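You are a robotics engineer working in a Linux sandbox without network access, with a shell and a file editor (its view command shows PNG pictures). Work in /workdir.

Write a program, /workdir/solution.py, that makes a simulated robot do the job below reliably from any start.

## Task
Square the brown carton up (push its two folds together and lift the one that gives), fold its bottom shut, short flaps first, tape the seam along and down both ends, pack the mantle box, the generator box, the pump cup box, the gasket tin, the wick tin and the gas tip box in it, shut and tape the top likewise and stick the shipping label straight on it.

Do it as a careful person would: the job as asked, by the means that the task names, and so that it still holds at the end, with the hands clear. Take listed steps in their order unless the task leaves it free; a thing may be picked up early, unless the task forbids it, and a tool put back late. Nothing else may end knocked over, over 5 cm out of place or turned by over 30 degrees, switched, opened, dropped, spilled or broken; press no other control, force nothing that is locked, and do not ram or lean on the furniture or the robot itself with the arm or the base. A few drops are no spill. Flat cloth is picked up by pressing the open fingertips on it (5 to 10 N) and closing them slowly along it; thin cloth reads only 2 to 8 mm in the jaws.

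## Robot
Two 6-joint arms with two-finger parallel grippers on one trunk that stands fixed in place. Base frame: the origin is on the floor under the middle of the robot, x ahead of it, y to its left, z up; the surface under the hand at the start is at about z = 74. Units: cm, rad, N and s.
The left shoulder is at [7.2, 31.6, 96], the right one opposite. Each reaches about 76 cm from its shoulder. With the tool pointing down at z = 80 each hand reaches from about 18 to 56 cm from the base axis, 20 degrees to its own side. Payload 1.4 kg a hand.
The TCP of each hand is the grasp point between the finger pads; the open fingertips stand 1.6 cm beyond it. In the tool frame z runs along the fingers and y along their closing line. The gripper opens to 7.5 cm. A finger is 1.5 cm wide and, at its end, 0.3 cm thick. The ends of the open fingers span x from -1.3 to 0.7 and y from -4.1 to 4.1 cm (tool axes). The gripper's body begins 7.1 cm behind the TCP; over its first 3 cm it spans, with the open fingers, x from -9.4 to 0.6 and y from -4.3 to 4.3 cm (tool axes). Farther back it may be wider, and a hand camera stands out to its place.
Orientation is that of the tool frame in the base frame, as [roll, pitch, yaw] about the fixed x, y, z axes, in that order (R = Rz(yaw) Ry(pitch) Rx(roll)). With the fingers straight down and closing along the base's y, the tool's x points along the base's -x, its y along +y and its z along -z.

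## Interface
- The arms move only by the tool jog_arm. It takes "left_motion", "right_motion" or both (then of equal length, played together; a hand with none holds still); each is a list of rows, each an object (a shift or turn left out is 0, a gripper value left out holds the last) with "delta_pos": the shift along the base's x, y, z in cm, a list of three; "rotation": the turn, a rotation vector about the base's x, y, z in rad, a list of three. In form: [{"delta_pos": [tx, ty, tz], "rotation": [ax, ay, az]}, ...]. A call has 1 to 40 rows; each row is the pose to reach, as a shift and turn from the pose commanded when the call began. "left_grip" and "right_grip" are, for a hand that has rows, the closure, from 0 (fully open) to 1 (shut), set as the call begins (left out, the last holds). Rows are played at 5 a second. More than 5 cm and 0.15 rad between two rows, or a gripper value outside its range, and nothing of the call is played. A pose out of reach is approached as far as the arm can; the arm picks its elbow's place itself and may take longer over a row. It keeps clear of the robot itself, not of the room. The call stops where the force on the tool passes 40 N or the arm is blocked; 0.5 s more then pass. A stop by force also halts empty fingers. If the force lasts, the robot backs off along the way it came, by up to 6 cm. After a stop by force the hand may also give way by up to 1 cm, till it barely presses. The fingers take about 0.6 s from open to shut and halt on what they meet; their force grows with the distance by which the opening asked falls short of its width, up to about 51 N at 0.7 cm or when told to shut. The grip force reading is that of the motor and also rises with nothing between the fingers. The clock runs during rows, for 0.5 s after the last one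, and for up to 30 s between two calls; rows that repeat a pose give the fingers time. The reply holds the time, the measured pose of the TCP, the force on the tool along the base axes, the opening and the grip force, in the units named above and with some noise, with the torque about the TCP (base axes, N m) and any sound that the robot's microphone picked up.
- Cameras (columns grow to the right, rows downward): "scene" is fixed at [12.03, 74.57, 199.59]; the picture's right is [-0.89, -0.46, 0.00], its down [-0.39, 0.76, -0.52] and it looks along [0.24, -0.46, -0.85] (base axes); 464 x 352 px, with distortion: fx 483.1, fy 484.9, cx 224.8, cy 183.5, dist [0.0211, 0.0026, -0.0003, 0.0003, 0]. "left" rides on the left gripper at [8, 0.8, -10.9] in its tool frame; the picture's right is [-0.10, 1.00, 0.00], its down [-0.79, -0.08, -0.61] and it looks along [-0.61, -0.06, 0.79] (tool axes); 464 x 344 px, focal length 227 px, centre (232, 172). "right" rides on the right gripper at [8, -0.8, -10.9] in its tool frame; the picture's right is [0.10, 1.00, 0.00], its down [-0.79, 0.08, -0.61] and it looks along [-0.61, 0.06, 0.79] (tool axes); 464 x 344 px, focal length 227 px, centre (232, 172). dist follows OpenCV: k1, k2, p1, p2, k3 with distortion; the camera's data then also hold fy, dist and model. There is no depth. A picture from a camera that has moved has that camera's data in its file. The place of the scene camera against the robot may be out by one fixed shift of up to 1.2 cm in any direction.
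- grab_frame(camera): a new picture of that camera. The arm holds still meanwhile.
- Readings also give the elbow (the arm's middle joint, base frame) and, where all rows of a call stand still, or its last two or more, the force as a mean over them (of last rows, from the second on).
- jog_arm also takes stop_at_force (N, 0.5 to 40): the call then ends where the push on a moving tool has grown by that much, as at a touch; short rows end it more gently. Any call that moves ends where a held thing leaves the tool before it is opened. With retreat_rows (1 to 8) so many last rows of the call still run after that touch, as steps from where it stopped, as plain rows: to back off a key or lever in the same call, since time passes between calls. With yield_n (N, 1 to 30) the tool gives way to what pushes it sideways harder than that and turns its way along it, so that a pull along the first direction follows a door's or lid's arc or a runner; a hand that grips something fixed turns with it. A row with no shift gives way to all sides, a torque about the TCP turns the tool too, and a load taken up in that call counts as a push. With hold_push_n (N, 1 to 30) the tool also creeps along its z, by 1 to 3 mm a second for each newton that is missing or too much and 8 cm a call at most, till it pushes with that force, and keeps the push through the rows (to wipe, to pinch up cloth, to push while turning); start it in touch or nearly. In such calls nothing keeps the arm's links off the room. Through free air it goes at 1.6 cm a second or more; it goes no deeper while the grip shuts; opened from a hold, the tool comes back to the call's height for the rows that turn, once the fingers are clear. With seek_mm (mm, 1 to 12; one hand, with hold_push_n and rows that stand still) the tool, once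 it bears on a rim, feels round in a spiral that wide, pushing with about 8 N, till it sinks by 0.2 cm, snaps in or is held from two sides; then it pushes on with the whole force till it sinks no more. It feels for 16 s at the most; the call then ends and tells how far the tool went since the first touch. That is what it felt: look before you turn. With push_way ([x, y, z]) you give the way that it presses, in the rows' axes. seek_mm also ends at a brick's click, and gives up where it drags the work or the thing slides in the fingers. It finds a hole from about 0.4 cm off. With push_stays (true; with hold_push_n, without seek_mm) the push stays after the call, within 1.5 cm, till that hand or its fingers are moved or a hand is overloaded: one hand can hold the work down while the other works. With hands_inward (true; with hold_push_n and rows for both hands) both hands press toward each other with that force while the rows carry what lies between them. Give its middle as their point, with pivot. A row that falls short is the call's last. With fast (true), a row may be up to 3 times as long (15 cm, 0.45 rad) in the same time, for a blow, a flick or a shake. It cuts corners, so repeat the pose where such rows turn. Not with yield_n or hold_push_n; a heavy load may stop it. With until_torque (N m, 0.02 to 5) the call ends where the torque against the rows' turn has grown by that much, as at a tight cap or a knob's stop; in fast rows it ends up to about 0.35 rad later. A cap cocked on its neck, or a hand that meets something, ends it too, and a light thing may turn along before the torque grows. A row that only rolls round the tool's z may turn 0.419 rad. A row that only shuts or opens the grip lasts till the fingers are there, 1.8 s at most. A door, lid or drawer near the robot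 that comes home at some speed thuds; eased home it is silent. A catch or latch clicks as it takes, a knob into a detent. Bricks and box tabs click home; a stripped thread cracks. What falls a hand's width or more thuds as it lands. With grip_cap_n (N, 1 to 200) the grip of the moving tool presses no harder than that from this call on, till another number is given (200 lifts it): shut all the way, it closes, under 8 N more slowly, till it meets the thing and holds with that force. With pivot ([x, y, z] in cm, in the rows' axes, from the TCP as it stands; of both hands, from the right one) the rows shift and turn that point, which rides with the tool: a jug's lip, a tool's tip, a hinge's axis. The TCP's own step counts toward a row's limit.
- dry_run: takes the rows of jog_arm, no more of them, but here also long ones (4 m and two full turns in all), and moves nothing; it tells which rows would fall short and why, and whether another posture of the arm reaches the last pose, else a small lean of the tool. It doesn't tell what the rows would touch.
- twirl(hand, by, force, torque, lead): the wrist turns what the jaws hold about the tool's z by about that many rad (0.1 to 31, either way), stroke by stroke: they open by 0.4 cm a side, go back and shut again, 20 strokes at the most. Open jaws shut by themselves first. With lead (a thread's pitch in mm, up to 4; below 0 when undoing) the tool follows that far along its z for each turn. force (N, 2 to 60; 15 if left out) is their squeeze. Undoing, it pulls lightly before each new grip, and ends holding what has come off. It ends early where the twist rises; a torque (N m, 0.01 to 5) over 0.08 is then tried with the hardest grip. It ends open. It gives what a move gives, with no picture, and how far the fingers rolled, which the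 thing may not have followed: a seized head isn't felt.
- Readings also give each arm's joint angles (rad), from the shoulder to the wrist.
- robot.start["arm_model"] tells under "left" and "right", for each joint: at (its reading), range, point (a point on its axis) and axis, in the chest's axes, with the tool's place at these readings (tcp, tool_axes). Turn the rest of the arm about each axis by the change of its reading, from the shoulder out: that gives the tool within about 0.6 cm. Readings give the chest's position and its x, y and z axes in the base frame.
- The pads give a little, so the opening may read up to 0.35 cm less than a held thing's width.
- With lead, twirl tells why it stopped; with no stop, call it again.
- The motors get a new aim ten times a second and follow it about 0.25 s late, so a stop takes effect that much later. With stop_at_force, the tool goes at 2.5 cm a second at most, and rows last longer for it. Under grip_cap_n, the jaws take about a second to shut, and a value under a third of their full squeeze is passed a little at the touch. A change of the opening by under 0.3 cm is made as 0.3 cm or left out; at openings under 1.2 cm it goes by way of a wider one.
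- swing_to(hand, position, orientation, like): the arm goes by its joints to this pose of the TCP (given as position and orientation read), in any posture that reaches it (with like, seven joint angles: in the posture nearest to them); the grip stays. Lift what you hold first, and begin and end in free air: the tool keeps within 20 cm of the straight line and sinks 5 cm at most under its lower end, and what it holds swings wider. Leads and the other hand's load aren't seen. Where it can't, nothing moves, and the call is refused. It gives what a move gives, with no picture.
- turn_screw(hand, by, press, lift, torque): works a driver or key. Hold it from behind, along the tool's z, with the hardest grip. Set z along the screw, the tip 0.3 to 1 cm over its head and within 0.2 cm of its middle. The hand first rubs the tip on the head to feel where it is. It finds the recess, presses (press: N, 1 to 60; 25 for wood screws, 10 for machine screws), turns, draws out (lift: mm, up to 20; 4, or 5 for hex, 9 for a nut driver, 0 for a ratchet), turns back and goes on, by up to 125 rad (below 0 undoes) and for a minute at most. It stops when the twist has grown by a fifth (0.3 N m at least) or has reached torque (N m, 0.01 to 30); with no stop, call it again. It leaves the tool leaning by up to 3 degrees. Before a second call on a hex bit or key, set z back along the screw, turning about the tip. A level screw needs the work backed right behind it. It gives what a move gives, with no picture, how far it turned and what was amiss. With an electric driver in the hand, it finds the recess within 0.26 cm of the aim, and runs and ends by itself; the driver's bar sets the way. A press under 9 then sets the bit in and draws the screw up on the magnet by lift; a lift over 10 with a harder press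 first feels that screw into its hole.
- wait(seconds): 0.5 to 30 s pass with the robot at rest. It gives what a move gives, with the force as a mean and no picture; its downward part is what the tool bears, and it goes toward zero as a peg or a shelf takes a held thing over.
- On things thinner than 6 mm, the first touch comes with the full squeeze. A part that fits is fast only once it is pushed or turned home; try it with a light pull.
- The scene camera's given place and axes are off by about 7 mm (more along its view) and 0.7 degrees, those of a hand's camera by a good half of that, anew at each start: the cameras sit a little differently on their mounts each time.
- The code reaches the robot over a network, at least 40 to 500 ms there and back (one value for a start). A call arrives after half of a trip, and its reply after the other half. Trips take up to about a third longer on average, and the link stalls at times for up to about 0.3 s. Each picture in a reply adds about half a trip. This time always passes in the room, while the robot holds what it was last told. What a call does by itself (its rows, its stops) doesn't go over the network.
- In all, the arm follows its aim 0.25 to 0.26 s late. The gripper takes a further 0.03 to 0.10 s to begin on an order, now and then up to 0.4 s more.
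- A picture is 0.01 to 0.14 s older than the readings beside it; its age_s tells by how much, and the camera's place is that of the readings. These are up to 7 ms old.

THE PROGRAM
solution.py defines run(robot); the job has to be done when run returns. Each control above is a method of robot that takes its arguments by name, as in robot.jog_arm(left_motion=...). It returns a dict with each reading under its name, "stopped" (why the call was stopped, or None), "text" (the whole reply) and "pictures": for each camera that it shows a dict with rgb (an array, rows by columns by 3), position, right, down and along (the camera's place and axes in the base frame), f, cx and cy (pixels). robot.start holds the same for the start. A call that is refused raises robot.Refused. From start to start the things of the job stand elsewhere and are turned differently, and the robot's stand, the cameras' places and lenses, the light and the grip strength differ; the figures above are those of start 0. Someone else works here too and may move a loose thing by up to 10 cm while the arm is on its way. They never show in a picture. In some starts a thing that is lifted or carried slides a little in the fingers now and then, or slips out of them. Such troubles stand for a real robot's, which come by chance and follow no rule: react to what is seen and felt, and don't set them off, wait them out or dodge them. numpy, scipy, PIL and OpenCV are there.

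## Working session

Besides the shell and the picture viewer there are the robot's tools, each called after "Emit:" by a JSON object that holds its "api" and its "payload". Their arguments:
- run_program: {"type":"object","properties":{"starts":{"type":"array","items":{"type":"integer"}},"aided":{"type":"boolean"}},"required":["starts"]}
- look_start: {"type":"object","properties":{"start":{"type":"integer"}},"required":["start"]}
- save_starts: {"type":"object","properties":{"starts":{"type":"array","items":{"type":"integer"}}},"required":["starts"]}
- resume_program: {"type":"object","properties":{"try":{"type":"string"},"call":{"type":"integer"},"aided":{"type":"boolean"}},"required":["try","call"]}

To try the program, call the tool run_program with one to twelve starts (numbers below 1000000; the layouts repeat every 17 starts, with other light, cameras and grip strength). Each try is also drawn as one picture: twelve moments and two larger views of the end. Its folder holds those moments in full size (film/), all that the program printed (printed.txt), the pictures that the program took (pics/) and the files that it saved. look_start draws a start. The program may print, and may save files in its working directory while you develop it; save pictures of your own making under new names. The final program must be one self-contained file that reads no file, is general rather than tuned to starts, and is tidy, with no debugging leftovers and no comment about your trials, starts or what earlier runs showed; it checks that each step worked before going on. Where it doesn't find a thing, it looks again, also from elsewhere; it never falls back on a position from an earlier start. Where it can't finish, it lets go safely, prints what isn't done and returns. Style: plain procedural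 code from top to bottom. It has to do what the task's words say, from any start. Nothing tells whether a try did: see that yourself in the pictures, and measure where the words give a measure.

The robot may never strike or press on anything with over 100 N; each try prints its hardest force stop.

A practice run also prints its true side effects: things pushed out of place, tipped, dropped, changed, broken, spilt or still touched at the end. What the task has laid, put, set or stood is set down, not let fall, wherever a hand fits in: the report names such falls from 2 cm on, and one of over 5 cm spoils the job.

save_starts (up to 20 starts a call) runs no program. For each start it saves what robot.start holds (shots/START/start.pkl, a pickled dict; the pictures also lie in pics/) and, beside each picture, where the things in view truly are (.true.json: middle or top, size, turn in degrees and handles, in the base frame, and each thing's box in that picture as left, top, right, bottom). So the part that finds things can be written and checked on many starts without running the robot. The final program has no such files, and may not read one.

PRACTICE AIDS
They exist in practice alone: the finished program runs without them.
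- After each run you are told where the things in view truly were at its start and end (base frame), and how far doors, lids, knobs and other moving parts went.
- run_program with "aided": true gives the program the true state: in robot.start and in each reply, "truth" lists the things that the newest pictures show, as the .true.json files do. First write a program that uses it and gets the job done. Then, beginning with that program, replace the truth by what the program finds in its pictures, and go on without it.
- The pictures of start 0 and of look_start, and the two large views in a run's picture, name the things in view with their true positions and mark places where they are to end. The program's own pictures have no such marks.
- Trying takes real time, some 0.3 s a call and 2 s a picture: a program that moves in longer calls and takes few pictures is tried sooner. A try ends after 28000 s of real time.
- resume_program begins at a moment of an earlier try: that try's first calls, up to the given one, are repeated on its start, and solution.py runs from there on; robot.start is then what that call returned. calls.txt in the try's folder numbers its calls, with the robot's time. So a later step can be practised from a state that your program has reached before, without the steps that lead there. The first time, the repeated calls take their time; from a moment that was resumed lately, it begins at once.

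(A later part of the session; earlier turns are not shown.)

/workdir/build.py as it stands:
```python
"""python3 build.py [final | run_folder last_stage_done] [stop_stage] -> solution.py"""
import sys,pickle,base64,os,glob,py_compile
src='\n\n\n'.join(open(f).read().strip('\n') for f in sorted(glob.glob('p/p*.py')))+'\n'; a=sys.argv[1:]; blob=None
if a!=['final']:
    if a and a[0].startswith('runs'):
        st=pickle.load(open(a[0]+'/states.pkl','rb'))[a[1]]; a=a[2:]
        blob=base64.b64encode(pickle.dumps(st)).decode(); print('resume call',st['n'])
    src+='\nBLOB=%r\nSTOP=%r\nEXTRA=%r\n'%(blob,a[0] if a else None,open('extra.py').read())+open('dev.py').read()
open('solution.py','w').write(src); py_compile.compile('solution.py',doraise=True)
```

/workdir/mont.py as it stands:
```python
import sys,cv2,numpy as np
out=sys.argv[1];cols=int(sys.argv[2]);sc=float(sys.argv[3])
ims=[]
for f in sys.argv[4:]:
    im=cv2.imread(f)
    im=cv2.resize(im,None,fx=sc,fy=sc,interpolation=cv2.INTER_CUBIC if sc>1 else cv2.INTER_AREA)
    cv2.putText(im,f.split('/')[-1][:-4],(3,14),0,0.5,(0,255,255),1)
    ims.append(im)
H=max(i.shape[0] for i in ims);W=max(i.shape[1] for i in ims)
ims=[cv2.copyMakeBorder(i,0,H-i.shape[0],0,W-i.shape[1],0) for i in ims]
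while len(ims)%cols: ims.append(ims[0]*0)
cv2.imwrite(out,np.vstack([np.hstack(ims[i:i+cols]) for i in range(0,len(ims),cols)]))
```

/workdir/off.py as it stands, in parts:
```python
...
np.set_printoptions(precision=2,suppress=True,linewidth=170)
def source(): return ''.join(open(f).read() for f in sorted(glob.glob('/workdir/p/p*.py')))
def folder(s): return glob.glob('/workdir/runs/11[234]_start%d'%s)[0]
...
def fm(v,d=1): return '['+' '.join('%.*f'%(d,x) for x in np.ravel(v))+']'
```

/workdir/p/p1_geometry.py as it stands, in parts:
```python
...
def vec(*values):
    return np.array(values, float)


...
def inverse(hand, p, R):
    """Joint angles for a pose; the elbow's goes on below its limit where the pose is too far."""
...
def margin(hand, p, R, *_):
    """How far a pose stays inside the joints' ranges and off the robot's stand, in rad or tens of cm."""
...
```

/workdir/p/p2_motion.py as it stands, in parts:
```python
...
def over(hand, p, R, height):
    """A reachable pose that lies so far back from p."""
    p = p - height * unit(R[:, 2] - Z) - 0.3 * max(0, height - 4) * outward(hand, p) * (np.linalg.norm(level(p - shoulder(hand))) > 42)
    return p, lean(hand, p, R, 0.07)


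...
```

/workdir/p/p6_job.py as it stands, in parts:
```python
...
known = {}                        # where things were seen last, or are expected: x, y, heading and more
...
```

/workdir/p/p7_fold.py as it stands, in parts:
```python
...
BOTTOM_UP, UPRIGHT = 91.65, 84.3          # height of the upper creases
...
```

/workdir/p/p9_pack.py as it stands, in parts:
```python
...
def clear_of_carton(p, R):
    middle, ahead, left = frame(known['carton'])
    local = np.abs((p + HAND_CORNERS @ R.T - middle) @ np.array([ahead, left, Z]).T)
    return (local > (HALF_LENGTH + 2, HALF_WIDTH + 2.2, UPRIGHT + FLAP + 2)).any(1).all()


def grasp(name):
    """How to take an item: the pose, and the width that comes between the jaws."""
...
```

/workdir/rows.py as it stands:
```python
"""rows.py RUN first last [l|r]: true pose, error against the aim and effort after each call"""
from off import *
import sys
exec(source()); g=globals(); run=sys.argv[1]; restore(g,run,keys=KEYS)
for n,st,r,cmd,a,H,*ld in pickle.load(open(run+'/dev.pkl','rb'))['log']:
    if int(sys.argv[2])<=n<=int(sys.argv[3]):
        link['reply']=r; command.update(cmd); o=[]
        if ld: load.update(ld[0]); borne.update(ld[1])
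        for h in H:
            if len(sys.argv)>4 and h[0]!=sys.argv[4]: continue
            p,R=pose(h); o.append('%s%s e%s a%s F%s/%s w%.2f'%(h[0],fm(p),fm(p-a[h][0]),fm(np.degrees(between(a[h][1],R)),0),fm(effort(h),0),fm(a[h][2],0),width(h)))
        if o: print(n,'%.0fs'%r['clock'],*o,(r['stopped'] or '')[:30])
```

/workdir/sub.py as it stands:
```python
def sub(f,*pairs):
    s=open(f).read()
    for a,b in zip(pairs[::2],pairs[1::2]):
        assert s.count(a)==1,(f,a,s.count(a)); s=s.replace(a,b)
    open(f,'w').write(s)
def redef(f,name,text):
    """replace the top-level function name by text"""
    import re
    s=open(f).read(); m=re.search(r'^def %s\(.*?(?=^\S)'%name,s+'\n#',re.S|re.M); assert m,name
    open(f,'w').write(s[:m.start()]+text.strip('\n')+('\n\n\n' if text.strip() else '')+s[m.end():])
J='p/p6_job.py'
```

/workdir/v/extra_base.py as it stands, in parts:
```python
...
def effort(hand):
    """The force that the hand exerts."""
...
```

Emit:
{"api": "run_program", "payload": {"starts": [116,117,118,124,200,201,202,203]}}

```text
start 116: the program ran to its end; ended at 1199 s after 466 calls; force stops 0; side effects: none; picture: runs/157_start116/film.png
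truly, at the start (base frame, cm): mantle box middle [47.7, 54.4, 76.7], turned -23.0 degrees; brown carton inside top [41.0, 11.0, 81.8], turned -95.0 degrees; generator box middle [40.4, 34.1, 76.4], turned -23.0 degrees; pump cup box middle [57.5, 50.6, 76.6], turned -19.0 degrees; gasket tin middle [43.4, 44.8, 76.4], turned -23.0 degrees; wick tin middle [53.7, 40.8, 76.8], turned -19.0 degrees; gas tip box middle [50.7, 30.2, 76.5], turned -18.0 degrees; shipping label middle [49.1, -43.0, 82.7], turned -91.0 degrees; brown carton back bottom flap middle [35.3, -3.6, 75.1], turned to 0.0 degrees (shut 90.0, open 0.0); brown carton back wall middle [44.1, -4.4, 75.1], turned to 178.0 degrees (shut 90.0, open 0.0); brown carton front bottom flap middle [36.6, 11.4, 74.2], turned to 0.0 degrees (shut 90.0, open 0.0); brown carton left bottom flap middle [37.3, 14.8, 74.8], turned to 0.0 degrees (shut 90.0, open 0.0); brown carton left wall middle [45.8, 14.1, 74.8], turned to 2.0 degrees (shut 90.0, open 0.0); brown carton back top flap middle [53.0, -5.1, 75.1], turned to 0.0 degrees (shut 90.0, open 0.0); brown carton front top flap middle [54.3, 9.8, 74.2], turned to 0.0 degrees (shut 90.0, open 0.0); order board middle [48.4, 42.3, 74.6], turned -21.0 degrees
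truly, at the end (base frame, cm): brown carton middle [43.5, 0.9, 79.2], turned 12.0 degrees; shipping label middle [44.5, -3.2, 84.5], turned -77.0 degrees; brown carton left top flap middle [37.9, -8.1, 83.9], turned to 90.0 degrees (shut 90.0, open 0.0); brown carton back top flap middle [46.0, -10.4, 84.3], turned to 90.0 degrees (shut 90.0, open 0.0); brown carton left wall middle [34.2, -8.9, 79.2], turned to 89.9 degrees (shut 90.0, open 0.0); brown carton back wall middle [46.8, -14.1, 79.2], turned to 90.1 degrees (shut 90.0, open 0.0); red tape gun middle [49.0, -27.7, 78.1], turned -2.0 degrees; brown carton front top flap middle [44.3, -2.8, 84.3], turned to 90.3 degrees (shut 90.0, open 0.0); packing tool board middle [49.8, -34.5, 74.6], turned -91.0 degrees; label feeder middle [51.7, -43.1, 78.9], turned -91.0 degrees; order board middle [48.4, 42.3, 74.6], turned -21.0 degrees; brown carton right top flap middle [52.3, -5.1, 83.9], turned to 90.0 degrees (shut 90.0, open 0.0)
truly, parts that move: brown carton back bottom flap turns from 90 (shut) to 0 (open) degrees: 0 at the start, -11.6 to 90.3 on the way, 90 at the end; brown carton back wall turns from 90 (shut) to 0 (open) degrees: 178 at the start, 45 to 178 on the way, 90.1 at the end; brown carton front bottom flap turns from 90 (shut) to 0 (open) degrees: 0 at the start, -0.4 to 90.3 on the way, 90 at the end; brown carton left bottom flap turns from 90 (shut) to 0 (open) degrees: 0 at the start, 0 to 162.7 on the way, 89.7 at the end; brown carton left wall turns from 90 (shut) to 0 (open) degrees: 2 at the start, 2 to 135 on the way, 89.9 at the end; brown carton back top flap turns from 90 (shut) to 0 (open) degrees: 0 at the start, -1.3 to 90.3 on the way, 90 at the end; brown carton front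 top flap turns from 90 (shut) to 0 (open) degrees: 0 at the start, -0.7 to 90.3 on the way, 90.3 at the end; brown carton right bottom flap turns from 90 (shut) to 0 (open) degrees: -0 at the start, -1.7 to 162.4 on the way, 89.7 at the end
The carton is packed, taped and labelled.

start 117: the program ran to its end; ended at 1231 s after 456 calls; force stops 0; side effects: none; picture: runs/157_start117/film.png
truly, at the start (base frame, cm): brown carton middle [47.0, 9.8, 74.2], turned -90.0 degrees; mantle box middle [51.4, 33.0, 76.7], turned 177.0 degrees; brown carton inside top [42.5, 9.8, 81.8], turned -90.0 degrees; generator box middle [51.1, 54.5, 76.4], turned 177.0 degrees; pump cup box middle [40.9, 33.2, 76.6], turned -179.0 degrees; gasket tin middle [52.0, 43.5, 76.4], turned 177.0 degrees; wick tin middle [41.0, 43.7, 76.8], turned -179.0 degrees; gas tip box middle [40.1, 54.7, 76.5], turned -178.0 degrees; shipping label middle [51.0, -41.5, 82.7], turned -90.0 degrees; brown carton back bottom flap middle [38.1, -5.2, 75.1], turned to 0.0 degrees (shut 90.0, open 0.0); brown carton front bottom flap middle [38.1, 9.8, 74.2], turned to 0.0 degrees (shut 90.0, open 0.0); brown carton left bottom flap middle [38.5, 13.3, 74.8], turned to 0.0 degrees (shut 90.0, open 0.0); brown carton back wall middle [47.0, -5.2, 75.1], turned to 178.0 degrees (shut 90.0, open 0.0); brown carton left wall middle [47.0, 13.3, 74.8], turned to 2.0 degrees (shut 90.0, open 0.0); brown carton back top flap middle [55.9, -5.2, 75.1], turned to 0.0 degrees (shut 90.0, open 0.0); order board middle [46.5, 44.1, 74.6], turned 179.0 degrees
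truly, at the end (base frame, cm): brown carton middle [44.7, 2.0, 79.2], turned 10.0 degrees; shipping label middle [45.9, -1.6, 84.5], turned -79.0 degrees; brown carton left top flap middle [38.7, -7.0, 83.9], turned to 90.0 degrees (shut 90.0, open 0.0); brown carton back top flap middle [46.5, -9.5, 84.3], turned to 90.0 degrees (shut 90.0, open 0.0); brown carton left wall middle [34.9, -7.6, 79.2], turned to 90.8 degrees (shut 90.0, open 0.0); brown carton back wall middle [47.2, -13.2, 79.2], turned to 89.2 degrees (shut 90.0, open 0.0); red tape gun middle [50.8, -26.4, 78.1], turned -1.0 degrees; brown carton front top flap middle [45.3, -1.8, 84.3], turned to 90.3 degrees (shut 90.0, open 0.0); packing tool board middle [51.5, -33.0, 74.6], turned -90.0 degrees; order board middle [46.5, 44.1, 74.6], turned 179.0 degrees; label feeder middle [53.6, -41.5, 78.9], turned -90.0 degrees; brown carton right top flap middle [53.2, -4.3, 83.9], turned to 90.2 degrees (shut 90.0, open 0.0)
truly, parts that move: brown carton back bottom flap turns from 90 (shut) to 0 (open) degrees: 0 at the start, -11.5 to 90.3 on the way, 90 at the end; brown carton front bottom flap turns from 90 (shut) to 0 (open) degrees: 0 at the start, -0.5 to 90.3 on the way, 90 at the end; brown carton left bottom flap turns from 90 (shut) to 0 (open) degrees: 0 at the start, 0 to 167.3 on the way, 89.7 at the end; brown carton back wall turns from 90 (shut) to 0 (open) degrees: 178 at the start, 45 to 178 on the way, 89.2 at the end; brown carton left wall turns from 90 (shut) to 0 (open) degrees: 2 at the start, 2 to 135 on the way, 90.8 at the end; brown carton back top flap turns from 90 (shut) to 0 (open) degrees: 0 at the start, -1.5 to 90.3 on the way, 90 at the end; brown carton left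 top flap turns from 90 (shut) to 0 (open) degrees: 0 at the start, -1.5 to 163.2 on the way, 90 at the end; brown carton front top flap turns from 90 (shut) to 0 (open) degrees: 0 at the start, -1.2 to 90.3 on the way, 90.3 at the end
The carton is packed, taped and labelled.

start 118: the program ran to its end; ended at 710 s after 274 calls; force stops 0; side effects: none; picture: runs/157_start118/film.png
truly, at the start (base frame, cm): brown carton middle [40.2, -0.7, 74.2], turned -91.0 degrees; mantle box middle [56.8, 30.3, 76.7], turned -96.0 degrees; brown carton inside top [35.7, -0.6, 81.8], turned -91.0 degrees; generator box middle [35.3, 31.3, 76.4], turned -96.0 degrees; pump cup box middle [56.0, 19.8, 76.6], turned -92.0 degrees; gasket tin middle [46.3, 31.5, 76.4], turned -96.0 degrees; wick tin middle [45.6, 20.5, 76.8], turned -92.0 degrees; gas tip box middle [34.5, 20.3, 76.5], turned -91.0 degrees; shipping label middle [41.5, -51.7, 82.7], turned -92.0 degrees; brown carton back bottom flap middle [31.0, -15.6, 75.1], turned to 0.0 degrees (shut 90.0, open 0.0); brown carton back wall middle [39.9, -15.7, 75.1], turned to 178.0 degrees (shut 90.0, open 0.0); brown carton front bottom flap middle [31.3, -0.6, 74.2], turned to 0.0 degrees (shut 90.0, open 0.0); brown carton left bottom flap middle [31.7, 2.9, 74.8], turned to 0.0 degrees (shut 90.0, open 0.0); brown carton left wall middle [40.2, 2.8, 74.8], turned to 2.0 degrees (shut 90.0, open 0.0); brown carton back top flap middle [48.8, -15.8, 75.1], turned to 0.0 degrees (shut 90.0, open 0.0); brown carton front top flap middle [49.1, -0.9, 74.2], turned to 0.0 degrees (shut 90.0, open 0.0)
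truly, at the end (base frame, cm): brown carton middle [42.6, 12.3, 79.2], turned 1.0 degrees; mantle box middle [41.1, 6.7, 76.1], turned -179.0 degrees; brown carton inside top [42.8, 4.6, 74.8], turned 1.0 degrees; generator box middle [40.7, 1.5, 75.8], turned -177.0 degrees; pump cup box middle [56.0, 19.8, 76.6], turned -92.0 degrees; gasket tin middle [46.3, 31.5, 76.4], turned -96.0 degrees; wick tin middle [45.6, 20.5, 76.8], turned -92.0 degrees; gas tip box middle [34.5, 20.3, 76.5], turned -91.0 degrees; shipping label middle [41.5, -51.7, 82.7], turned -92.0 degrees; brown carton front top flap middle [42.6, 12.3, 88.1], turned to -0.4 degrees (shut 90.0, open 0.0); brown carton left top flap middle [31.6, 4.3, 87.7], turned to -0.7 degrees (shut 90.0, open 0.0); red tape gun middle [42.3, -36.4, 78.1], turned -2.0 degrees; brown carton back top flap middle [43.1, -3.0, 88.1], turned to 1.0 degrees (shut 90.0, open 0.0); order board middle [45.4, 26.1, 74.6], turned -94.0 degrees; packing tool board middle [42.2, -43.2, 74.6], turned -92.0 degrees; brown carton left wall middle [31.7, 4.3, 79.2], turned to 89.4 degrees (shut 90.0, open 0.0)
truly, parts that move: brown carton back bottom flap turns from 90 (shut) to 0 (open) degrees: 0 at the start, -11.2 to 90.3 on the way, 90 at the end; brown carton back wall turns from 90 (shut) to 0 (open) degrees: 178 at the start, 45 to 178 on the way, 90.6 at the end; brown carton front bottom flap turns from 90 (shut) to 0 (open) degrees: 0 at the start, -0.6 to 90.3 on the way, 90.1 at the end; brown carton left bottom flap turns from 90 (shut) to 0 (open) degrees: 0 at the start, 0 to 163.3 on the way, 89.9 at the end; brown carton left wall turns from 90 (shut) to 0 (open) degrees: 2 at the start, 2 to 135 on the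 way, 89.4 at the end; brown carton back top flap turns from 90 (shut) to 0 (open) degrees: 0 at the start, -1.3 to 6.4 on the way, 1 at the end; brown carton front top flap turns from 90 (shut) to 0 (open) degrees: 0 at the start, -1.8 to 5.6 on the way, -0.4 at the end; brown carton left top flap turns from 90 (shut) to 0 (open) degrees: 0 at the start, -1.8 to 0.2 on the way, -0.7 at the end
Stopped: the pump cup box cannot be picked up. Not done: packing, folding the top shut, taping the top, sticking the label on, putting the tape gun back.

start 124: the program ran to its end; ended at 1134 s after 439 calls; force stops 0; side effects: none; picture: runs/157_start124/film.png
truly, at the start (base frame, cm): brown carton middle [34.4, -1.7, 74.2], turned -103.0 degrees; mantle box middle [33.5, 19.3, 76.7], turned 123.0 degrees; brown carton inside top [30.0, -0.7, 81.8], turned -103.0 degrees; generator box middle [50.8, 32.1, 76.4], turned 123.0 degrees; pump cup box middle [27.4, 27.9, 76.6], turned 127.0 degrees; gasket tin middle [42.4, 24.9, 76.4], turned 123.0 degrees; wick tin middle [36.0, 33.9, 76.8], turned 127.0 degrees; gas tip box middle [44.4, 41.1, 76.5], turned 128.0 degrees; brown carton front bottom flap middle [25.7, 0.2, 74.2], turned to 0.0 degrees (shut 90.0, open 0.0); brown carton left bottom flap middle [26.9, 3.6, 74.8], turned to 0.0 degrees (shut 90.0, open 0.0); brown carton left wall middle [35.2, 1.7, 74.8], turned to 2.0 degrees (shut 90.0, open 0.0); order board middle [39.6, 29.7, 74.6], turned 125.0 degrees; brown carton back bottom flap middle [22.4, -14.4, 75.1], turned to 0.0 degrees (shut 90.0, open 0.0); brown carton back wall middle [31.1, -16.4, 75.1], turned to 178.0 degrees (shut 90.0, open 0.0); brown carton left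 top flap middle [43.4, -0.2, 74.8], turned to 0.0 degrees (shut 90.0, open 0.0); brown carton front top flap middle [43.1, -3.7, 74.2], turned to 0.0 degrees (shut 90.0, open 0.0)
truly, at the end (base frame, cm): brown carton middle [44.2, 2.9, 79.2], turned 10.0 degrees; shipping label middle [44.5, -1.7, 84.5], turned -79.0 degrees; order board middle [39.6, 29.7, 74.6], turned 125.0 degrees; brown carton left top flap middle [38.2, -6.0, 83.9], turned to 90.0 degrees (shut 90.0, open 0.0); brown carton back top flap middle [46.0, -8.5, 84.3], turned to 90.0 degrees (shut 90.0, open 0.0); red tape gun middle [40.5, -42.6, 78.1], turned -2.0 degrees; brown carton left wall middle [34.4, -6.6, 79.2], turned to 90.4 degrees (shut 90.0, open 0.0); brown carton back wall middle [46.7, -12.3, 79.2], turned to 89.6 degrees (shut 90.0, open 0.0); brown carton front top flap middle [44.9, -0.9, 84.3], turned to 90.3 degrees (shut 90.0, open 0.0); packing tool board middle [40.5, -49.5, 74.6], turned -91.0 degrees; brown carton right top flap middle [52.7, -3.4, 83.9], turned to 90.0 degrees (shut 90.0, open 0.0); black outer flame cap middle [41.0, 56.2, 76.4], turned -90.0 degrees; label feeder middle [42.4, -58.0, 78.9], turned -91.0 degrees; brown carton right wall middle [56.5, -2.8, 79.2], turned to 90.4 degrees (shut 90.0, open 0.0); inner flame cap middle [49.5, 56.2, 76.1], turned -90.0 degrees; stove burner board middle [41.0, 60.0, 75.1], turned -90.0 degrees
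truly, parts that move: brown carton front bottom flap turns from 90 (shut) to 0 (open) degrees: 0 at the start, -0.5 to 90.3 on the way, 90 at the end; brown carton left bottom flap turns from 90 (shut) to 0 (open) degrees: 0 at the start, 0 to 165.9 on the way, 89.7 at the end; brown carton left wall turns from 90 (shut) to 0 (open) degrees: 2 at the start, 2 to 135 on the way, 90.4 at the end; brown carton back bottom flap turns from 90 (shut) to 0 (open) degrees: 0 at the start, -11.9 to 90.3 on the way, 90 at the end; brown carton back wall turns from 90 (shut) to 0 (open) degrees: 178 at the start, 45 to 178 on the way, 89.6 at the end; brown carton left top flap turns from 90 (shut) to 0 (open) degrees: 0 at the start, -1.6 to 162 on the way, 90 at the end; brown carton front top flap turns from 90 (shut) to 0 (open) degrees: 0 at the start, -1.1 to 90.3 on the way, 90.3 at the end; brown carton back top flap turns from 90 (shut) to 0 (open) degrees: 0 at the start, -1.5 to 90.3 on the way, 90 at the end
The carton is packed, taped and labelled.

start 200: the program ran to its end; ended at 1176 s after 447 calls; force stops 0; side effects: none; picture: runs/157_start200/film.png
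truly, at the start (base frame, cm): brown carton middle [50.5, 2.5, 74.2], turned -98.0 degrees; mantle box middle [62.1, 28.3, 76.7], turned -161.0 degrees; brown carton inside top [46.0, 3.1, 81.8], turned -98.0 degrees; generator box middle [53.9, 48.1, 76.4], turned -161.0 degrees; pump cup box middle [52.3, 24.5, 76.6], turned -157.0 degrees; gasket tin middle [58.8, 38.2, 76.4], turned -161.0 degrees; wick tin middle [48.5, 34.3, 76.8], turned -157.0 degrees; gas tip box middle [43.6, 44.2, 76.5], turned -156.0 degrees; shipping label middle [50.7, -50.2, 82.7], turned -86.0 degrees; brown carton back bottom flap middle [39.6, -11.2, 75.1], turned to 0.0 degrees (shut 90.0, open 0.0); brown carton front bottom flap middle [41.6, 3.7, 74.2], turned to 0.0 degrees (shut 90.0, open 0.0); brown carton left bottom flap middle [42.5, 7.1, 74.8], turned to 0.0 degrees (shut 90.0, open 0.0); brown carton back wall middle [48.4, -12.4, 75.1], turned to 178.0 degrees (shut 90.0, open 0.0); brown carton left wall middle [50.9, 6.0, 74.8], turned to 2.0 degrees (shut 90.0, open 0.0); winged air valve middle [42.5, 68.3, 76.2], turned -90.0 degrees; brown carton back top flap middle [57.3, -13.6, 75.1], turned to 0.0 degrees (shut 90.0, open 0.0)
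truly, at the end (base frame, cm): brown carton middle [44.1, 2.6, 79.2], turned 11.0 degrees; shipping label middle [44.7, -1.5, 84.5], turned -79.0 degrees; brown carton left top flap middle [38.3, -6.3, 83.9], turned to 90.0 degrees (shut 90.0, open 0.0); brown carton back top flap middle [46.3, -8.7, 84.3], turned to 90.0 degrees (shut 90.0, open 0.0); brown carton left wall middle [34.6, -7.0, 79.2], turned to 89.5 degrees (shut 90.0, open 0.0); brown carton back wall middle [47.0, -12.5, 79.2], turned to 90.5 degrees (shut 90.0, open 0.0); red tape gun middle [49.7, -35.0, 78.1], turned 3.0 degrees; brown carton front top flap middle [44.8, -1.1, 84.3], turned to 90.3 degrees (shut 90.0, open 0.0); order board middle [53.5, 36.7, 74.6], turned -159.0 degrees; packing tool board middle [50.7, -41.7, 74.6], turned -86.0 degrees; brown carton right top flap middle [52.8, -3.6, 83.9], turned to 90.0 degrees (shut 90.0, open 0.0); label feeder middle [53.3, -50.1, 78.9], turned -86.0 degrees
truly, parts that move: brown carton back bottom flap turns from 90 (shut) to 0 (open) degrees: 0 at the start, -7.9 to 90.3 on the way, 90 at the end; brown carton front bottom flap turns from 90 (shut) to 0 (open) degrees: 0 at the start, -0.8 to 90.3 on the way, 90 at the end; brown carton left bottom flap turns from 90 (shut) to 0 (open) degrees: 0 at the start, 0 to 166.5 on the way, 89.7 at the end; brown carton back wall turns from 90 (shut) to 0 (open) degrees: 178 at the start, 45 to 178 on the way, 90.5 at the end; brown carton left wall turns from 90 (shut) to 0 (open) degrees: 2 at the start, 2 to 135 on the way, 89.5 at the end; brown carton back top flap turns from 90 (shut) to 0 (open) degrees: 0 at the start, -1.1 to 90.3 on the way, 90 at the end; brown carton left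 top flap turns from 90 (shut) to 0 (open) degrees: 0 at the start, -1.3 to 162.7 on the way, 90 at the end; brown carton front top flap turns from 90 (shut) to 0 (open) degrees: 0 at the start, -1.2 to 90.3 on the way, 90.3 at the end
The carton is packed, taped and labelled.

start 201: the program ran to its end; ended at 1153 s after 441 calls; force stops 0; side effects: none; picture: runs/157_start201/film.png
truly, at the start (base frame, cm): mantle box middle [47.7, 54.4, 76.7], turned -23.0 degrees; brown carton inside top [41.0, 11.0, 81.8], turned -95.0 degrees; generator box middle [40.4, 34.1, 76.4], turned -23.0 degrees; pump cup box middle [57.5, 50.6, 76.6], turned -19.0 degrees; gasket tin middle [43.4, 44.8, 76.4], turned -23.0 degrees; wick tin middle [53.7, 40.8, 76.8], turned -19.0 degrees; gas tip box middle [50.7, 30.2, 76.5], turned -18.0 degrees; shipping label middle [49.1, -43.0, 82.7], turned -91.0 degrees; brown carton back bottom flap middle [35.3, -3.6, 75.1], turned to 0.0 degrees (shut 90.0, open 0.0); brown carton front bottom flap middle [36.6, 11.4, 74.2], turned to 0.0 degrees (shut 90.0, open 0.0); brown carton back wall middle [44.1, -4.4, 75.1], turned to 178.0 degrees (shut 90.0, open 0.0); brown carton left bottom flap middle [37.3, 14.8, 74.8], turned to 0.0 degrees (shut 90.0, open 0.0); order board middle [48.4, 42.3, 74.6], turned -21.0 degrees; brown carton left wall middle [45.8, 14.1, 74.8], turned to 2.0 degrees (shut 90.0, open 0.0); brown carton back top flap middle [53.0, -5.1, 75.1], turned to 0.0 degrees (shut 90.0, open 0.0); brown carton front top flap middle [54.3, 9.8, 74.2], turned to 0.0 degrees (shut 90.0, open 0.0)
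truly, at the end (base frame, cm): brown carton middle [43.4, 1.7, 79.2], turned 11.0 degrees; shipping label middle [44.1, -2.2, 84.5], turned -78.0 degrees; brown carton left top flap middle [37.7, -7.3, 83.9], turned to 90.0 degrees (shut 90.0, open 0.0); brown carton back top flap middle [45.6, -9.6, 84.3], turned to 90.0 degrees (shut 90.0, open 0.0); brown carton left wall middle [33.9, -8.0, 79.2], turned to 90.1 degrees (shut 90.0, open 0.0); brown carton back wall middle [46.3, -13.4, 79.2], turned to 89.9 degrees (shut 90.0, open 0.0); red tape gun middle [48.9, -27.7, 78.1], turned -2.0 degrees; packing tool board middle [49.8, -34.5, 74.6], turned -91.0 degrees; brown carton front top flap middle [44.2, -2.0, 84.3], turned to 90.3 degrees (shut 90.0, open 0.0); label feeder middle [51.7, -43.1, 78.9], turned -91.0 degrees; order board middle [48.4, 42.3, 74.6], turned -21.0 degrees; brown carton right top flap middle [52.1, -4.4, 83.8], turned to 91.4 degrees (shut 90.0, open 0.0)
truly, parts that move: brown carton back bottom flap turns from 90 (shut) to 0 (open) degrees: 0 at the start, -12.2 to 90.3 on the way, 90 at the end; brown carton front bottom flap turns from 90 (shut) to 0 (open) degrees: 0 at the start, -1 to 90.3 on the way, 90 at the end; brown carton back wall turns from 90 (shut) to 0 (open) degrees: 178 at the start, 45 to 178 on the way, 89.9 at the end; brown carton left bottom flap turns from 90 (shut) to 0 (open) degrees: 0 at the start, 0 to 163.3 on the way, 89.7 at the end; brown carton left wall turns from 90 (shut) to 0 (open) degrees: 2 at the start, 2 to 135 on the way, 90.1 at the end; brown carton back top flap turns from 90 (shut) to 0 (open) degrees: 0 at the start, -1.3 to 90.4 on the way, 90 at the end; brown carton front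 top flap turns from 90 (shut) to 0 (open) degrees: 0 at the start, -0.9 to 90.3 on the way, 90.3 at the end; brown carton right bottom flap turns from 90 (shut) to 0 (open) degrees: -0 at the start, -1.8 to 163.2 on the way, 89.7 at the end
The carton is packed, taped and labelled.

start 202: the program ran to its end; ended at 1141 s after 446 calls; force stops 0; side effects: none; picture: runs/157_start202/film.png
truly, at the start (base frame, cm): brown carton middle [47.0, 9.8, 74.2], turned -90.0 degrees; mantle box middle [51.4, 33.0, 76.7], turned 177.0 degrees; brown carton inside top [42.5, 9.8, 81.8], turned -90.0 degrees; generator box middle [51.1, 54.5, 76.4], turned 177.0 degrees; pump cup box middle [40.9, 33.2, 76.6], turned -179.0 degrees; gasket tin middle [52.0, 43.5, 76.4], turned 177.0 degrees; wick tin middle [41.0, 43.7, 76.8], turned -179.0 degrees; gas tip box middle [40.1, 54.7, 76.5], turned -178.0 degrees; shipping label middle [51.0, -41.5, 82.7], turned -90.0 degrees; brown carton back bottom flap middle [38.1, -5.2, 75.1], turned to 0.0 degrees (shut 90.0, open 0.0); brown carton front bottom flap middle [38.1, 9.8, 74.2], turned to 0.0 degrees (shut 90.0, open 0.0); brown carton left bottom flap middle [38.5, 13.3, 74.8], turned to 0.0 degrees (shut 90.0, open 0.0); brown carton back wall middle [47.0, -5.2, 75.1], turned to 178.0 degrees (shut 90.0, open 0.0); brown carton left wall middle [47.0, 13.3, 74.8], turned to 2.0 degrees (shut 90.0, open 0.0); order board middle [46.5, 44.1, 74.6], turned 179.0 degrees; brown carton back top flap middle [55.9, -5.2, 75.1], turned to 0.0 degrees (shut 90.0, open 0.0)
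truly, at the end (base frame, cm): brown carton middle [44.5, 2.2, 79.2], turned 10.0 degrees; shipping label middle [45.1, -1.8, 84.5], turned -79.0 degrees; brown carton left top flap middle [38.5, -6.7, 83.9], turned to 90.8 degrees (shut 90.0, open 0.0); brown carton back top flap middle [46.4, -9.2, 84.3], turned to 90.1 degrees (shut 90.0, open 0.0); brown carton left wall middle [34.7, -7.3, 79.2], turned to 90.4 degrees (shut 90.0, open 0.0); brown carton back wall middle [47.0, -13.0, 79.2], turned to 89.6 degrees (shut 90.0, open 0.0); red tape gun middle [50.8, -26.1, 78.1], turned -1.0 degrees; packing tool board middle [51.5, -33.0, 74.6], turned -90.0 degrees; label feeder middle [53.6, -41.5, 78.9], turned -90.0 degrees; brown carton front top flap middle [45.2, -1.6, 84.3], turned to 90.4 degrees (shut 90.0, open 0.0); order board middle [46.5, 44.1, 74.6], turned 179.0 degrees; brown carton right top flap middle [53.0, -4.1, 83.7], turned to 93.6 degrees (shut 90.0, open 0.0)
truly, parts that move: brown carton back bottom flap turns from 90 (shut) to 0 (open) degrees: 0 at the start, -12.3 to 90.3 on the way, 90 at the end; brown carton front bottom flap turns from 90 (shut) to 0 (open) degrees: 0 at the start, -1.4 to 90.3 on the way, 90 at the end; brown carton left bottom flap turns from 90 (shut) to 0 (open) degrees: 0 at the start, 0 to 169.6 on the way, 89.7 at the end; brown carton back wall turns from 90 (shut) to 0 (open) degrees: 178 at the start, 45 to 178 on the way, 89.6 at the end; brown carton left wall turns from 90 (shut) to 0 (open) degrees: 2 at the start, 2 to 135 on the way, 90.4 at the end; brown carton back top flap turns from 90 (shut) to 0 (open) degrees: 0 at the start, -1.3 to 90.4 on the way, 90.1 at the end; brown carton left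 top flap turns from 90 (shut) to 0 (open) degrees: 0 at the start, -1.4 to 163.1 on the way, 90.8 at the end; brown carton front top flap turns from 90 (shut) to 0 (open) degrees: 0 at the start, -1.4 to 90.4 on the way, 90.4 at the end
The carton is packed, taped and labelled.

start 203: the program ran to its end; ended at 1153 s after 446 calls; force stops 0; side effects: none; picture: runs/157_start203/film.png
truly, at the start (base frame, cm): brown carton middle [40.2, -0.7, 74.2], turned -91.0 degrees; mantle box middle [56.8, 30.3, 76.7], turned -96.0 degrees; brown carton inside top [35.7, -0.6, 81.8], turned -91.0 degrees; generator box middle [35.3, 31.3, 76.4], turned -96.0 degrees; pump cup box middle [56.0, 19.8, 76.6], turned -92.0 degrees; gasket tin middle [46.3, 31.5, 76.4], turned -96.0 degrees; wick tin middle [45.6, 20.5, 76.8], turned -92.0 degrees; gas tip box middle [34.5, 20.3, 76.5], turned -91.0 degrees; shipping label middle [41.5, -51.7, 82.7], turned -92.0 degrees; brown carton front bottom flap middle [31.3, -0.6, 74.2], turned to 0.0 degrees (shut 90.0, open 0.0); brown carton left bottom flap middle [31.7, 2.9, 74.8], turned to 0.0 degrees (shut 90.0, open 0.0); brown carton back bottom flap middle [31.0, -15.6, 75.1], turned to 0.0 degrees (shut 90.0, open 0.0); brown carton left wall middle [40.2, 2.8, 74.8], turned to 2.0 degrees (shut 90.0, open 0.0); brown carton back wall middle [39.9, -15.7, 75.1], turned to 178.0 degrees (shut 90.0, open 0.0); order board middle [45.4, 26.1, 74.6], turned -94.0 degrees; brown carton left top flap middle [48.7, 2.7, 74.8], turned to 0.0 degrees (shut 90.0, open 0.0)
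truly, at the end (base frame, cm): brown carton middle [43.5, 1.3, 79.2], turned 12.0 degrees; shipping label middle [44.3, -2.7, 84.5], turned -79.0 degrees; brown carton left top flap middle [37.9, -7.7, 83.9], turned to 90.0 degrees (shut 90.0, open 0.0); red tape gun middle [41.9, -36.4, 78.1], turned -2.0 degrees; brown carton back top flap middle [45.8, -10.0, 84.3], turned to 90.0 degrees (shut 90.0, open 0.0); brown carton left wall middle [34.1, -8.5, 79.2], turned to 90.1 degrees (shut 90.0, open 0.0); order board middle [45.4, 26.1, 74.6], turned -94.0 degrees; brown carton back wall middle [46.6, -13.8, 79.2], turned to 89.9 degrees (shut 90.0, open 0.0); packing tool board middle [42.2, -43.2, 74.6], turned -92.0 degrees; brown carton front top flap middle [44.3, -2.4, 84.3], turned to 90.3 degrees (shut 90.0, open 0.0); label feeder middle [44.1, -51.8, 78.9], turned -92.0 degrees; brown carton right top flap middle [52.3, -4.7, 83.9], turned to 90.0 degrees (shut 90.0, open 0.0); copper reserve cap middle [32.5, 61.2, 76.1], turned -90.0 degrees
truly, parts that move: brown carton front bottom flap turns from 90 (shut) to 0 (open) degrees: 0 at the start, -1.3 to 90.3 on the way, 90 at the end; brown carton left bottom flap turns from 90 (shut) to 0 (open) degrees: 0 at the start, 0 to 164.1 on the way, 89.7 at the end; brown carton back bottom flap turns from 90 (shut) to 0 (open) degrees: 0 at the start, -11.2 to 90.3 on the way, 90 at the end; brown carton left wall turns from 90 (shut) to 0 (open) degrees: 2 at the start, 2 to 135 on the way, 90.1 at the end; brown carton back wall turns from 90 (shut) to 0 (open) degrees: 178 at the start, 45 to 178 on the way, 89.9 at the end; brown carton left top flap turns from 90 (shut) to 0 (open) degrees: 0 at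 the start, -1.7 to 163.4 on the way, 90 at the end; brown carton back top flap turns from 90 (shut) to 0 (open) degrees: 0 at the start, -1.2 to 90.3 on the way, 90 at the end; brown carton front top flap turns from 90 (shut) to 0 (open) degrees: 0 at the start, -1.3 to 90.3 on the way, 90.3 at the end
The carton is packed, taped and labelled.
```

```bash
cd /workdir; cp solution.py v/final_157.py; tail -42 runs/157_start118/calls.txt | awk '{printf "%s %s %s; ",$1,$2,$4}'; echo; cd runs/157_start118/pics; F=$(ls *_left.png | tail -12); echo $F; python3 /workdir/mont.py /workdir/t0.png 4 0.7 $F
```

```text
233 596.6 jog_arm; 234 598.2 jog_arm; 235 603.4 jog_arm; 236 607.0 jog_arm; 237 607.1 grab_frame; 238 607.2 grab_frame; 239 615.5 jog_arm; 240 615.5 grab_frame; 241 618.8 jog_arm; 242 620.8 jog_arm; 243 625.8 jog_arm; 244 629.4 jog_arm; 245 633.0 jog_arm; 246 633.0 grab_frame; 247 636.4 jog_arm; 248 638.3 jog_arm; 249 643.1 jog_arm; 250 646.7 jog_arm; 251 650.3 jog_arm; 252 650.4 grab_frame; 253 653.7 jog_arm; 254 655.6 jog_arm; 255 660.6 jog_arm; 256 664.2 jog_arm; 257 667.8 jog_arm; 258 667.9 grab_frame; 259 671.2 jog_arm; 260 673.1 jog_arm; 261 677.9 jog_arm; 262 681.6 jog_arm; 263 685.2 jog_arm; 264 685.2 grab_frame; 265 688.5 jog_arm; 266 690.5 jog_arm; 267 695.3 jog_arm; 268 698.9 jog_arm; 269 700.2 jog_arm; 270 702.0 jog_arm; 271 706.2 jog_arm; 272 707.6 jog_arm; 273 708.3 jog_arm; 274 710.1 jog_arm; 
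248_left.png 252_left.png 258_left.png 264_left.png 267_left.png 273_left.png 279_left.png 282_left.png 289_left.png 295_left.png 302_left.png 308_left.png
```

View /workdir/t0.png

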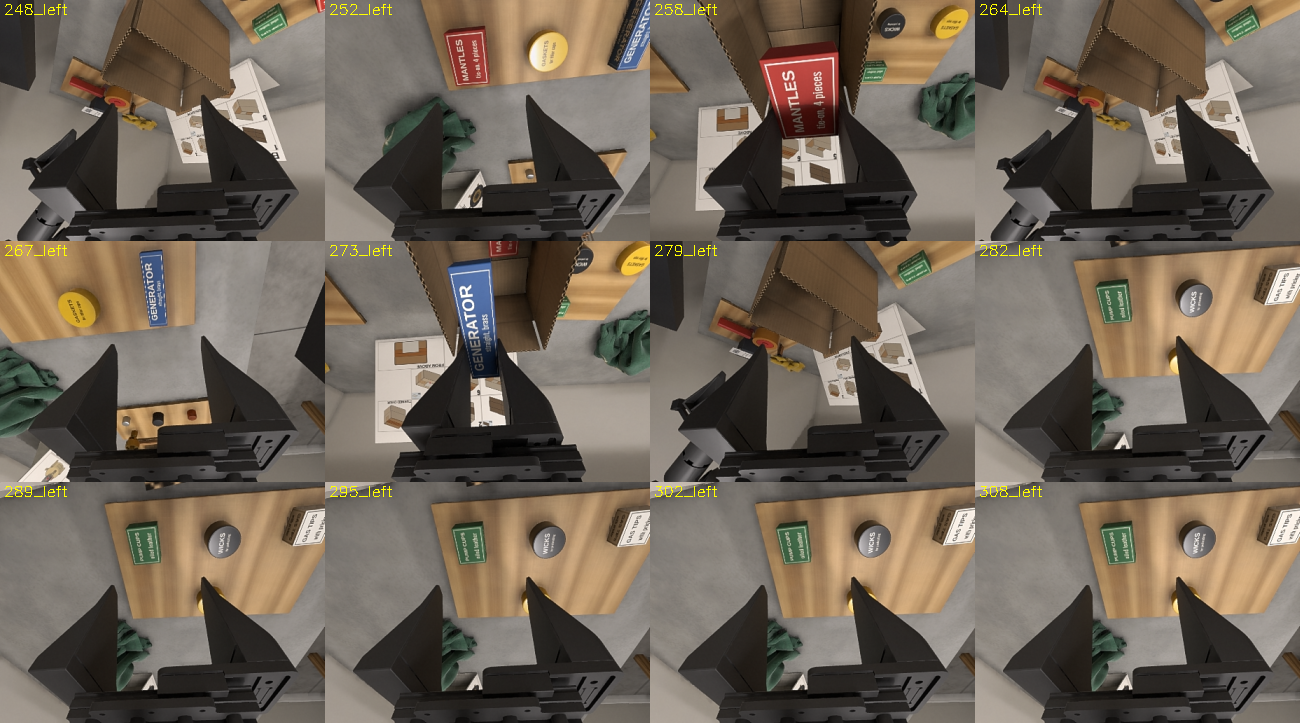

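```bash
cd /workdir && python3 build.py pack && cat > an45.py <<'EOF'
from off import *
exec(source()); g=globals()
known['carton']=np.r_[42.8,4.6,1,0,0,0,0,0]; known['rim']=UPRIGHT
for yaw in (86,88,90):
    known['pump cup box']=vec(56,19.8,yaw,0); p,R,a=grasp('pump cup box'); print(fm(p),fm(R[:,2],2),fm(R[:,0],2),a,'%.2f'%margin('left',p,R),fm(inverse('left',p,R),2))
    for h in (4,10,11,17): q,S=over('left',p,R,h); print('  ',h,fm(q),fm(S[:,2],2),'%.2f'%margin('left',q,S),clear_of_carton(q,S))
EOF
python3 an45.py
```

```text
[56.0 20.0 77.8] [0.00 0.00 -1.00] [0.07 -1.00 0.00] 4 0.17 [0.11 1.10 0.96 1.08 1.57 1.75]
   4 [56.0 20.0 81.8] [0.00 0.00 -1.00] 0.15 True
   10 [54.2 20.4 87.8] [0.00 0.00 -1.00] 0.16 True
   11 [53.9 20.4 88.8] [0.00 0.00 -1.00] 0.16 True
   17 [52.2 20.8 94.8] [0.03 -0.01 -1.00] 0.09 True
[56.0 20.0 77.8] [0.00 0.00 -1.00] [-0.03 -1.00 0.00] 4 0.16 [0.11 1.13 0.90 1.11 1.57 1.65]
   4 [56.0 20.0 81.8] [0.00 0.00 -1.00] 0.14 True
   10 [54.2 20.4 87.8] [0.00 0.00 -1.00] 0.14 True
   11 [53.9 20.4 88.8] [0.00 0.00 -1.00] 0.14 True
   17 [52.2 20.8 94.8] [0.07 -0.01 -1.00] 0.14 True
[56.0 20.0 77.8] [0.00 0.00 -1.00] [-0.00 -1.00 0.00] 4 0.16 [0.11 1.12 0.92 1.10 1.57 1.68]
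   4 [56.0 20.0 81.8] [0.00 0.00 -1.00] 0.14 True
   10 [54.2 20.4 87.8] [0.00 0.00 -1.00] 0.15 True
   11 [53.9 20.4 88.8] [0.00 0.00 -1.00] 0.15 True
   17 [52.2 20.8 94.8] [0.03 -0.01 -1.00] 0.07 True
```

Emit:
{"api": "run_program", "payload": {"starts": [118], "aided": true}}

```text
start 118: the program ran to its end; ended at 689 s after 275 calls; force stops 0; side effects: none; picture: runs/158_start118/film.png
truly, at the start (base frame, cm): brown carton middle [40.2, -0.7, 74.2], turned -91.0 degrees; mantle box middle [56.8, 30.3, 76.7], turned -96.0 degrees; brown carton inside top [35.7, -0.6, 81.8], turned -91.0 degrees; generator box middle [35.3, 31.3, 76.4], turned -96.0 degrees; pump cup box middle [56.0, 19.8, 76.6], turned -92.0 degrees; gasket tin middle [46.3, 31.5, 76.4], turned -96.0 degrees; wick tin middle [45.6, 20.5, 76.8], turned -92.0 degrees; gas tip box middle [34.5, 20.3, 76.5], turned -91.0 degrees; shipping label middle [41.5, -51.7, 82.7], turned -92.0 degrees; brown carton back bottom flap middle [31.0, -15.6, 75.1], turned to 0.0 degrees (shut 90.0, open 0.0); brown carton back wall middle [39.9, -15.7, 75.1], turned to 178.0 degrees (shut 90.0, open 0.0); brown carton front bottom flap middle [31.3, -0.6, 74.2], turned to 0.0 degrees (shut 90.0, open 0.0); brown carton left bottom flap middle [31.7, 2.9, 74.8], turned to 0.0 degrees (shut 90.0, open 0.0); brown carton left wall middle [40.2, 2.8, 74.8], turned to 2.0 degrees (shut 90.0, open 0.0); brown carton back top flap middle [48.8, -15.8, 75.1], turned to 0.0 degrees (shut 90.0, open 0.0); brown carton front top flap middle [49.1, -0.9, 74.2], turned to 0.0 degrees (shut 90.0, open 0.0)
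truly, at the end (base frame, cm): brown carton middle [42.7, 12.4, 79.2], turned 1.0 degrees; mantle box middle [41.1, 6.7, 76.1], turned -180.0 degrees; brown carton inside top [42.8, 4.7, 74.8], turned 1.0 degrees; generator box middle [40.6, 1.9, 75.8], turned -178.0 degrees; pump cup box middle [56.0, 19.8, 76.6], turned -92.0 degrees; gasket tin middle [46.3, 31.5, 76.4], turned -96.0 degrees; wick tin middle [45.6, 20.5, 76.8], turned -92.0 degrees; gas tip box middle [34.5, 20.3, 76.5], turned -91.0 degrees; shipping label middle [41.5, -51.7, 82.7], turned -92.0 degrees; brown carton front top flap middle [42.7, 12.4, 88.1], turned to -0.3 degrees (shut 90.0, open 0.0); brown carton right top flap middle [54.0, 5.0, 87.7], turned to 1.5 degrees (shut 90.0, open 0.0); order board middle [45.4, 26.1, 74.6], turned -94.0 degrees; brown carton right wall middle [54.1, 5.0, 79.2], turned to 89.5 degrees (shut 90.0, open 0.0); brown carton right bottom flap middle [50.3, 4.9, 74.6], turned to 89.8 degrees (shut 90.0, open 0.0); brown carton front bottom flap middle [42.7, 8.6, 74.2], turned to 90.1 degrees (shut 90.0, open 0.0); brown carton back top flap middle [43.2, -2.9, 88.1], turned to 1.1 degrees (shut 90.0, open 0.0)
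truly, parts that move: brown carton back bottom flap turns from 90 (shut) to 0 (open) degrees: 0 at the start, -11.4 to 90.3 on the way, 90 at the end; brown carton back wall turns from 90 (shut) to 0 (open) degrees: 178 at the start, 45 to 178 on the way, 90.5 at the end; brown carton front bottom flap turns from 90 (shut) to 0 (open) degrees: 0 at the start, -0.6 to 90.3 on the way, 90.1 at the end; brown carton left bottom flap turns from 90 (shut) to 0 (open) degrees: 0 at the start, 0 to 165.4 on the way, 89.9 at the end; brown carton left wall turns from 90 (shut) to 0 (open) degrees: 2 at the start, 2 to 135 on the way, 89.5 at the end; brown carton back top flap turns from 90 (shut) to 0 (open) degrees: 0 at the start, -1.6 to 5.3 on the way, 1.1 at the end; brown carton front top flap turns from 90 (shut) to 0 (open) degrees: 0 at the start, -1.7 to 5.6 on the way, -0.3 at the end; brown carton left top flap turns from 90 (shut) to 0 (open) degrees: 0 at the start, -1.8 to 0.5 on the way, -0.7 at the end
FAILED pack 275 Trouble('the pump cup box cannot be picked up') take_item:1879 < w:5 < <genexpr>:1965 < pack:1965 < w:5
```

```bash
cd /workdir && sed -n '/-- pack/,$p' runs/158_start118/log.txt | tail -12 | cut -c1-150; python3 rows.py runs/158_start118 244 257 l | cut -c1-150; python3 - <<'EOF'
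import cv2,glob,numpy as np
F=sorted(glob.glob('/workdir/runs/158_start118/film/*'))
print([f.split('/')[-1] for f in F][-5:])
EOF
```

```text
219 item mant [56.7 29.9 83.7 -0.2] 0.69 [56.8 30.3 76.7 -96.0]
223 w4.93 p-0
231 carton [42.6 5.1] [3 1 -2 1 -3 2] 0.21 true [42.8 5.0] [3 0 1 -1 -0 1] z79.2
233 item gene [35.3 31.0 84.1 -0.2] 0.67 [35.3 31.3 76.4 -96.0]
237 w2.49 p-0
245 carton [42.6 5.1] [3 1 -2 0 -5 1] 0.21 true [42.8 5.0] [3 0 1 -1 -0 1] z79.2
247 item pump [56.0 19.5 87.1 -0.4] 0.63 [56.0 19.8 76.6 -92.0]
253 item pump [56.0 19.5 87.7 -0.4] 0.64 [56.0 19.8 76.6 -92.0]
259 item pump [56.0 19.5 87.1 -0.4] 0.63 [56.0 19.8 76.6 -92.0]
265 item pump [56.0 19.4 87.5 -0.3] 0.63 [56.0 19.8 76.6 -92.0]
271 item pump [56.0 19.5 87.6 -0.4] 0.64 [56.0 19.8 76.6 -92.0]
275 FAILED Trouble('the pump cup box cannot be picked up')
['07_288s.png', '08_363s.png', '09_442s.png', '10_560s.png', '11_689s.png']Traceback (most recent call last):
  File "/workdir/rows.py", line 11, in <module>
    p,R=pose(h); o.append('%s%s e%s a%s F%s/%s w%.2f'%(h[0],fm(p),fm(p-a[h][0]),fm(np.degrees(between(a[h][1],R)),0),fm(effort(h),0),fm(a[h][2],0),width(h)))
                                                                                                                        ^^^^^^
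NameError: name 'effort' is not defined
```

```bash
cd /workdir && python3 - <<'EOF'
from sub import *
import re
s=open('v/extra_base.py').read(); eff=re.search(r'^def effort.*',s,re.S|re.M)[0]
open('v/effort.py','w').write(eff)
sub('off.py',"sorted(glob.glob('/workdir/p/p*.py')))","sorted(glob.glob('/workdir/p/p*.py'))+['/workdir/v/effort.py'])")
EOF
python3 rows.py runs/158_start118 244 257 l | cut -c1-150; cd runs/158_start118/film; python3 /workdir/mont.py /workdir/t0.png 2 1.3 11_689s.png ../../157_start118/film/11_*.png
```

```text
246 604s l[53.6 20.1 88.7] e[-0.1 -0.2 -0.1] a[-0 0 -0] F[0 -0 -1]/[0 0 0] w7.48 
248 608s l[56.1 19.8 81.8] e[0.0 0.0 -0.0] a[0 0 0] F[1 -0 -1]/[0 0 0] w6.60 
249 610s l[56.6 18.8 80.0] e[0.6 -0.9 2.2] a[-4 -1 0] F[1 0 -8]/[0 0 0] w6.60 
250 615s l[56.6 18.5 79.8] e[0.5 -1.2 2.0] a[-5 -1 0] F[1 1 -8]/[0 0 0] w0.00 
251 619s l[53.9 20.3 88.4] e[-0.1 0.1 -0.4] a[0 1 0] F[-0 0 1]/[0 0 0] w7.50 
252 622s l[54.0 20.1 88.6] e[0.0 -0.1 -0.2] a[-0 0 0] F[0 0 -0]/[0 0 0] w7.50 
254 626s l[56.1 19.7 82.0] e[0.0 0.0 0.2] a[0 -0 -0] F[0 -0 -1]/[0 0 0] w6.60 
255 628s l[56.7 18.7 80.1] e[0.7 -0.9 2.3] a[-3 -2 -0] F[1 -0 -8]/[0 0 0] w6.60 
256 632s l[56.6 18.5 79.9] e[0.6 -1.2 2.1] a[-4 -1 0] F[1 1 -8]/[0 0 0] w0.00 
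257 636s l[53.9 20.2 88.5] e[-0.1 0.1 -0.3] a[-0 0 0] F[-0 1 1]/[0 0 0] w7.50 
```

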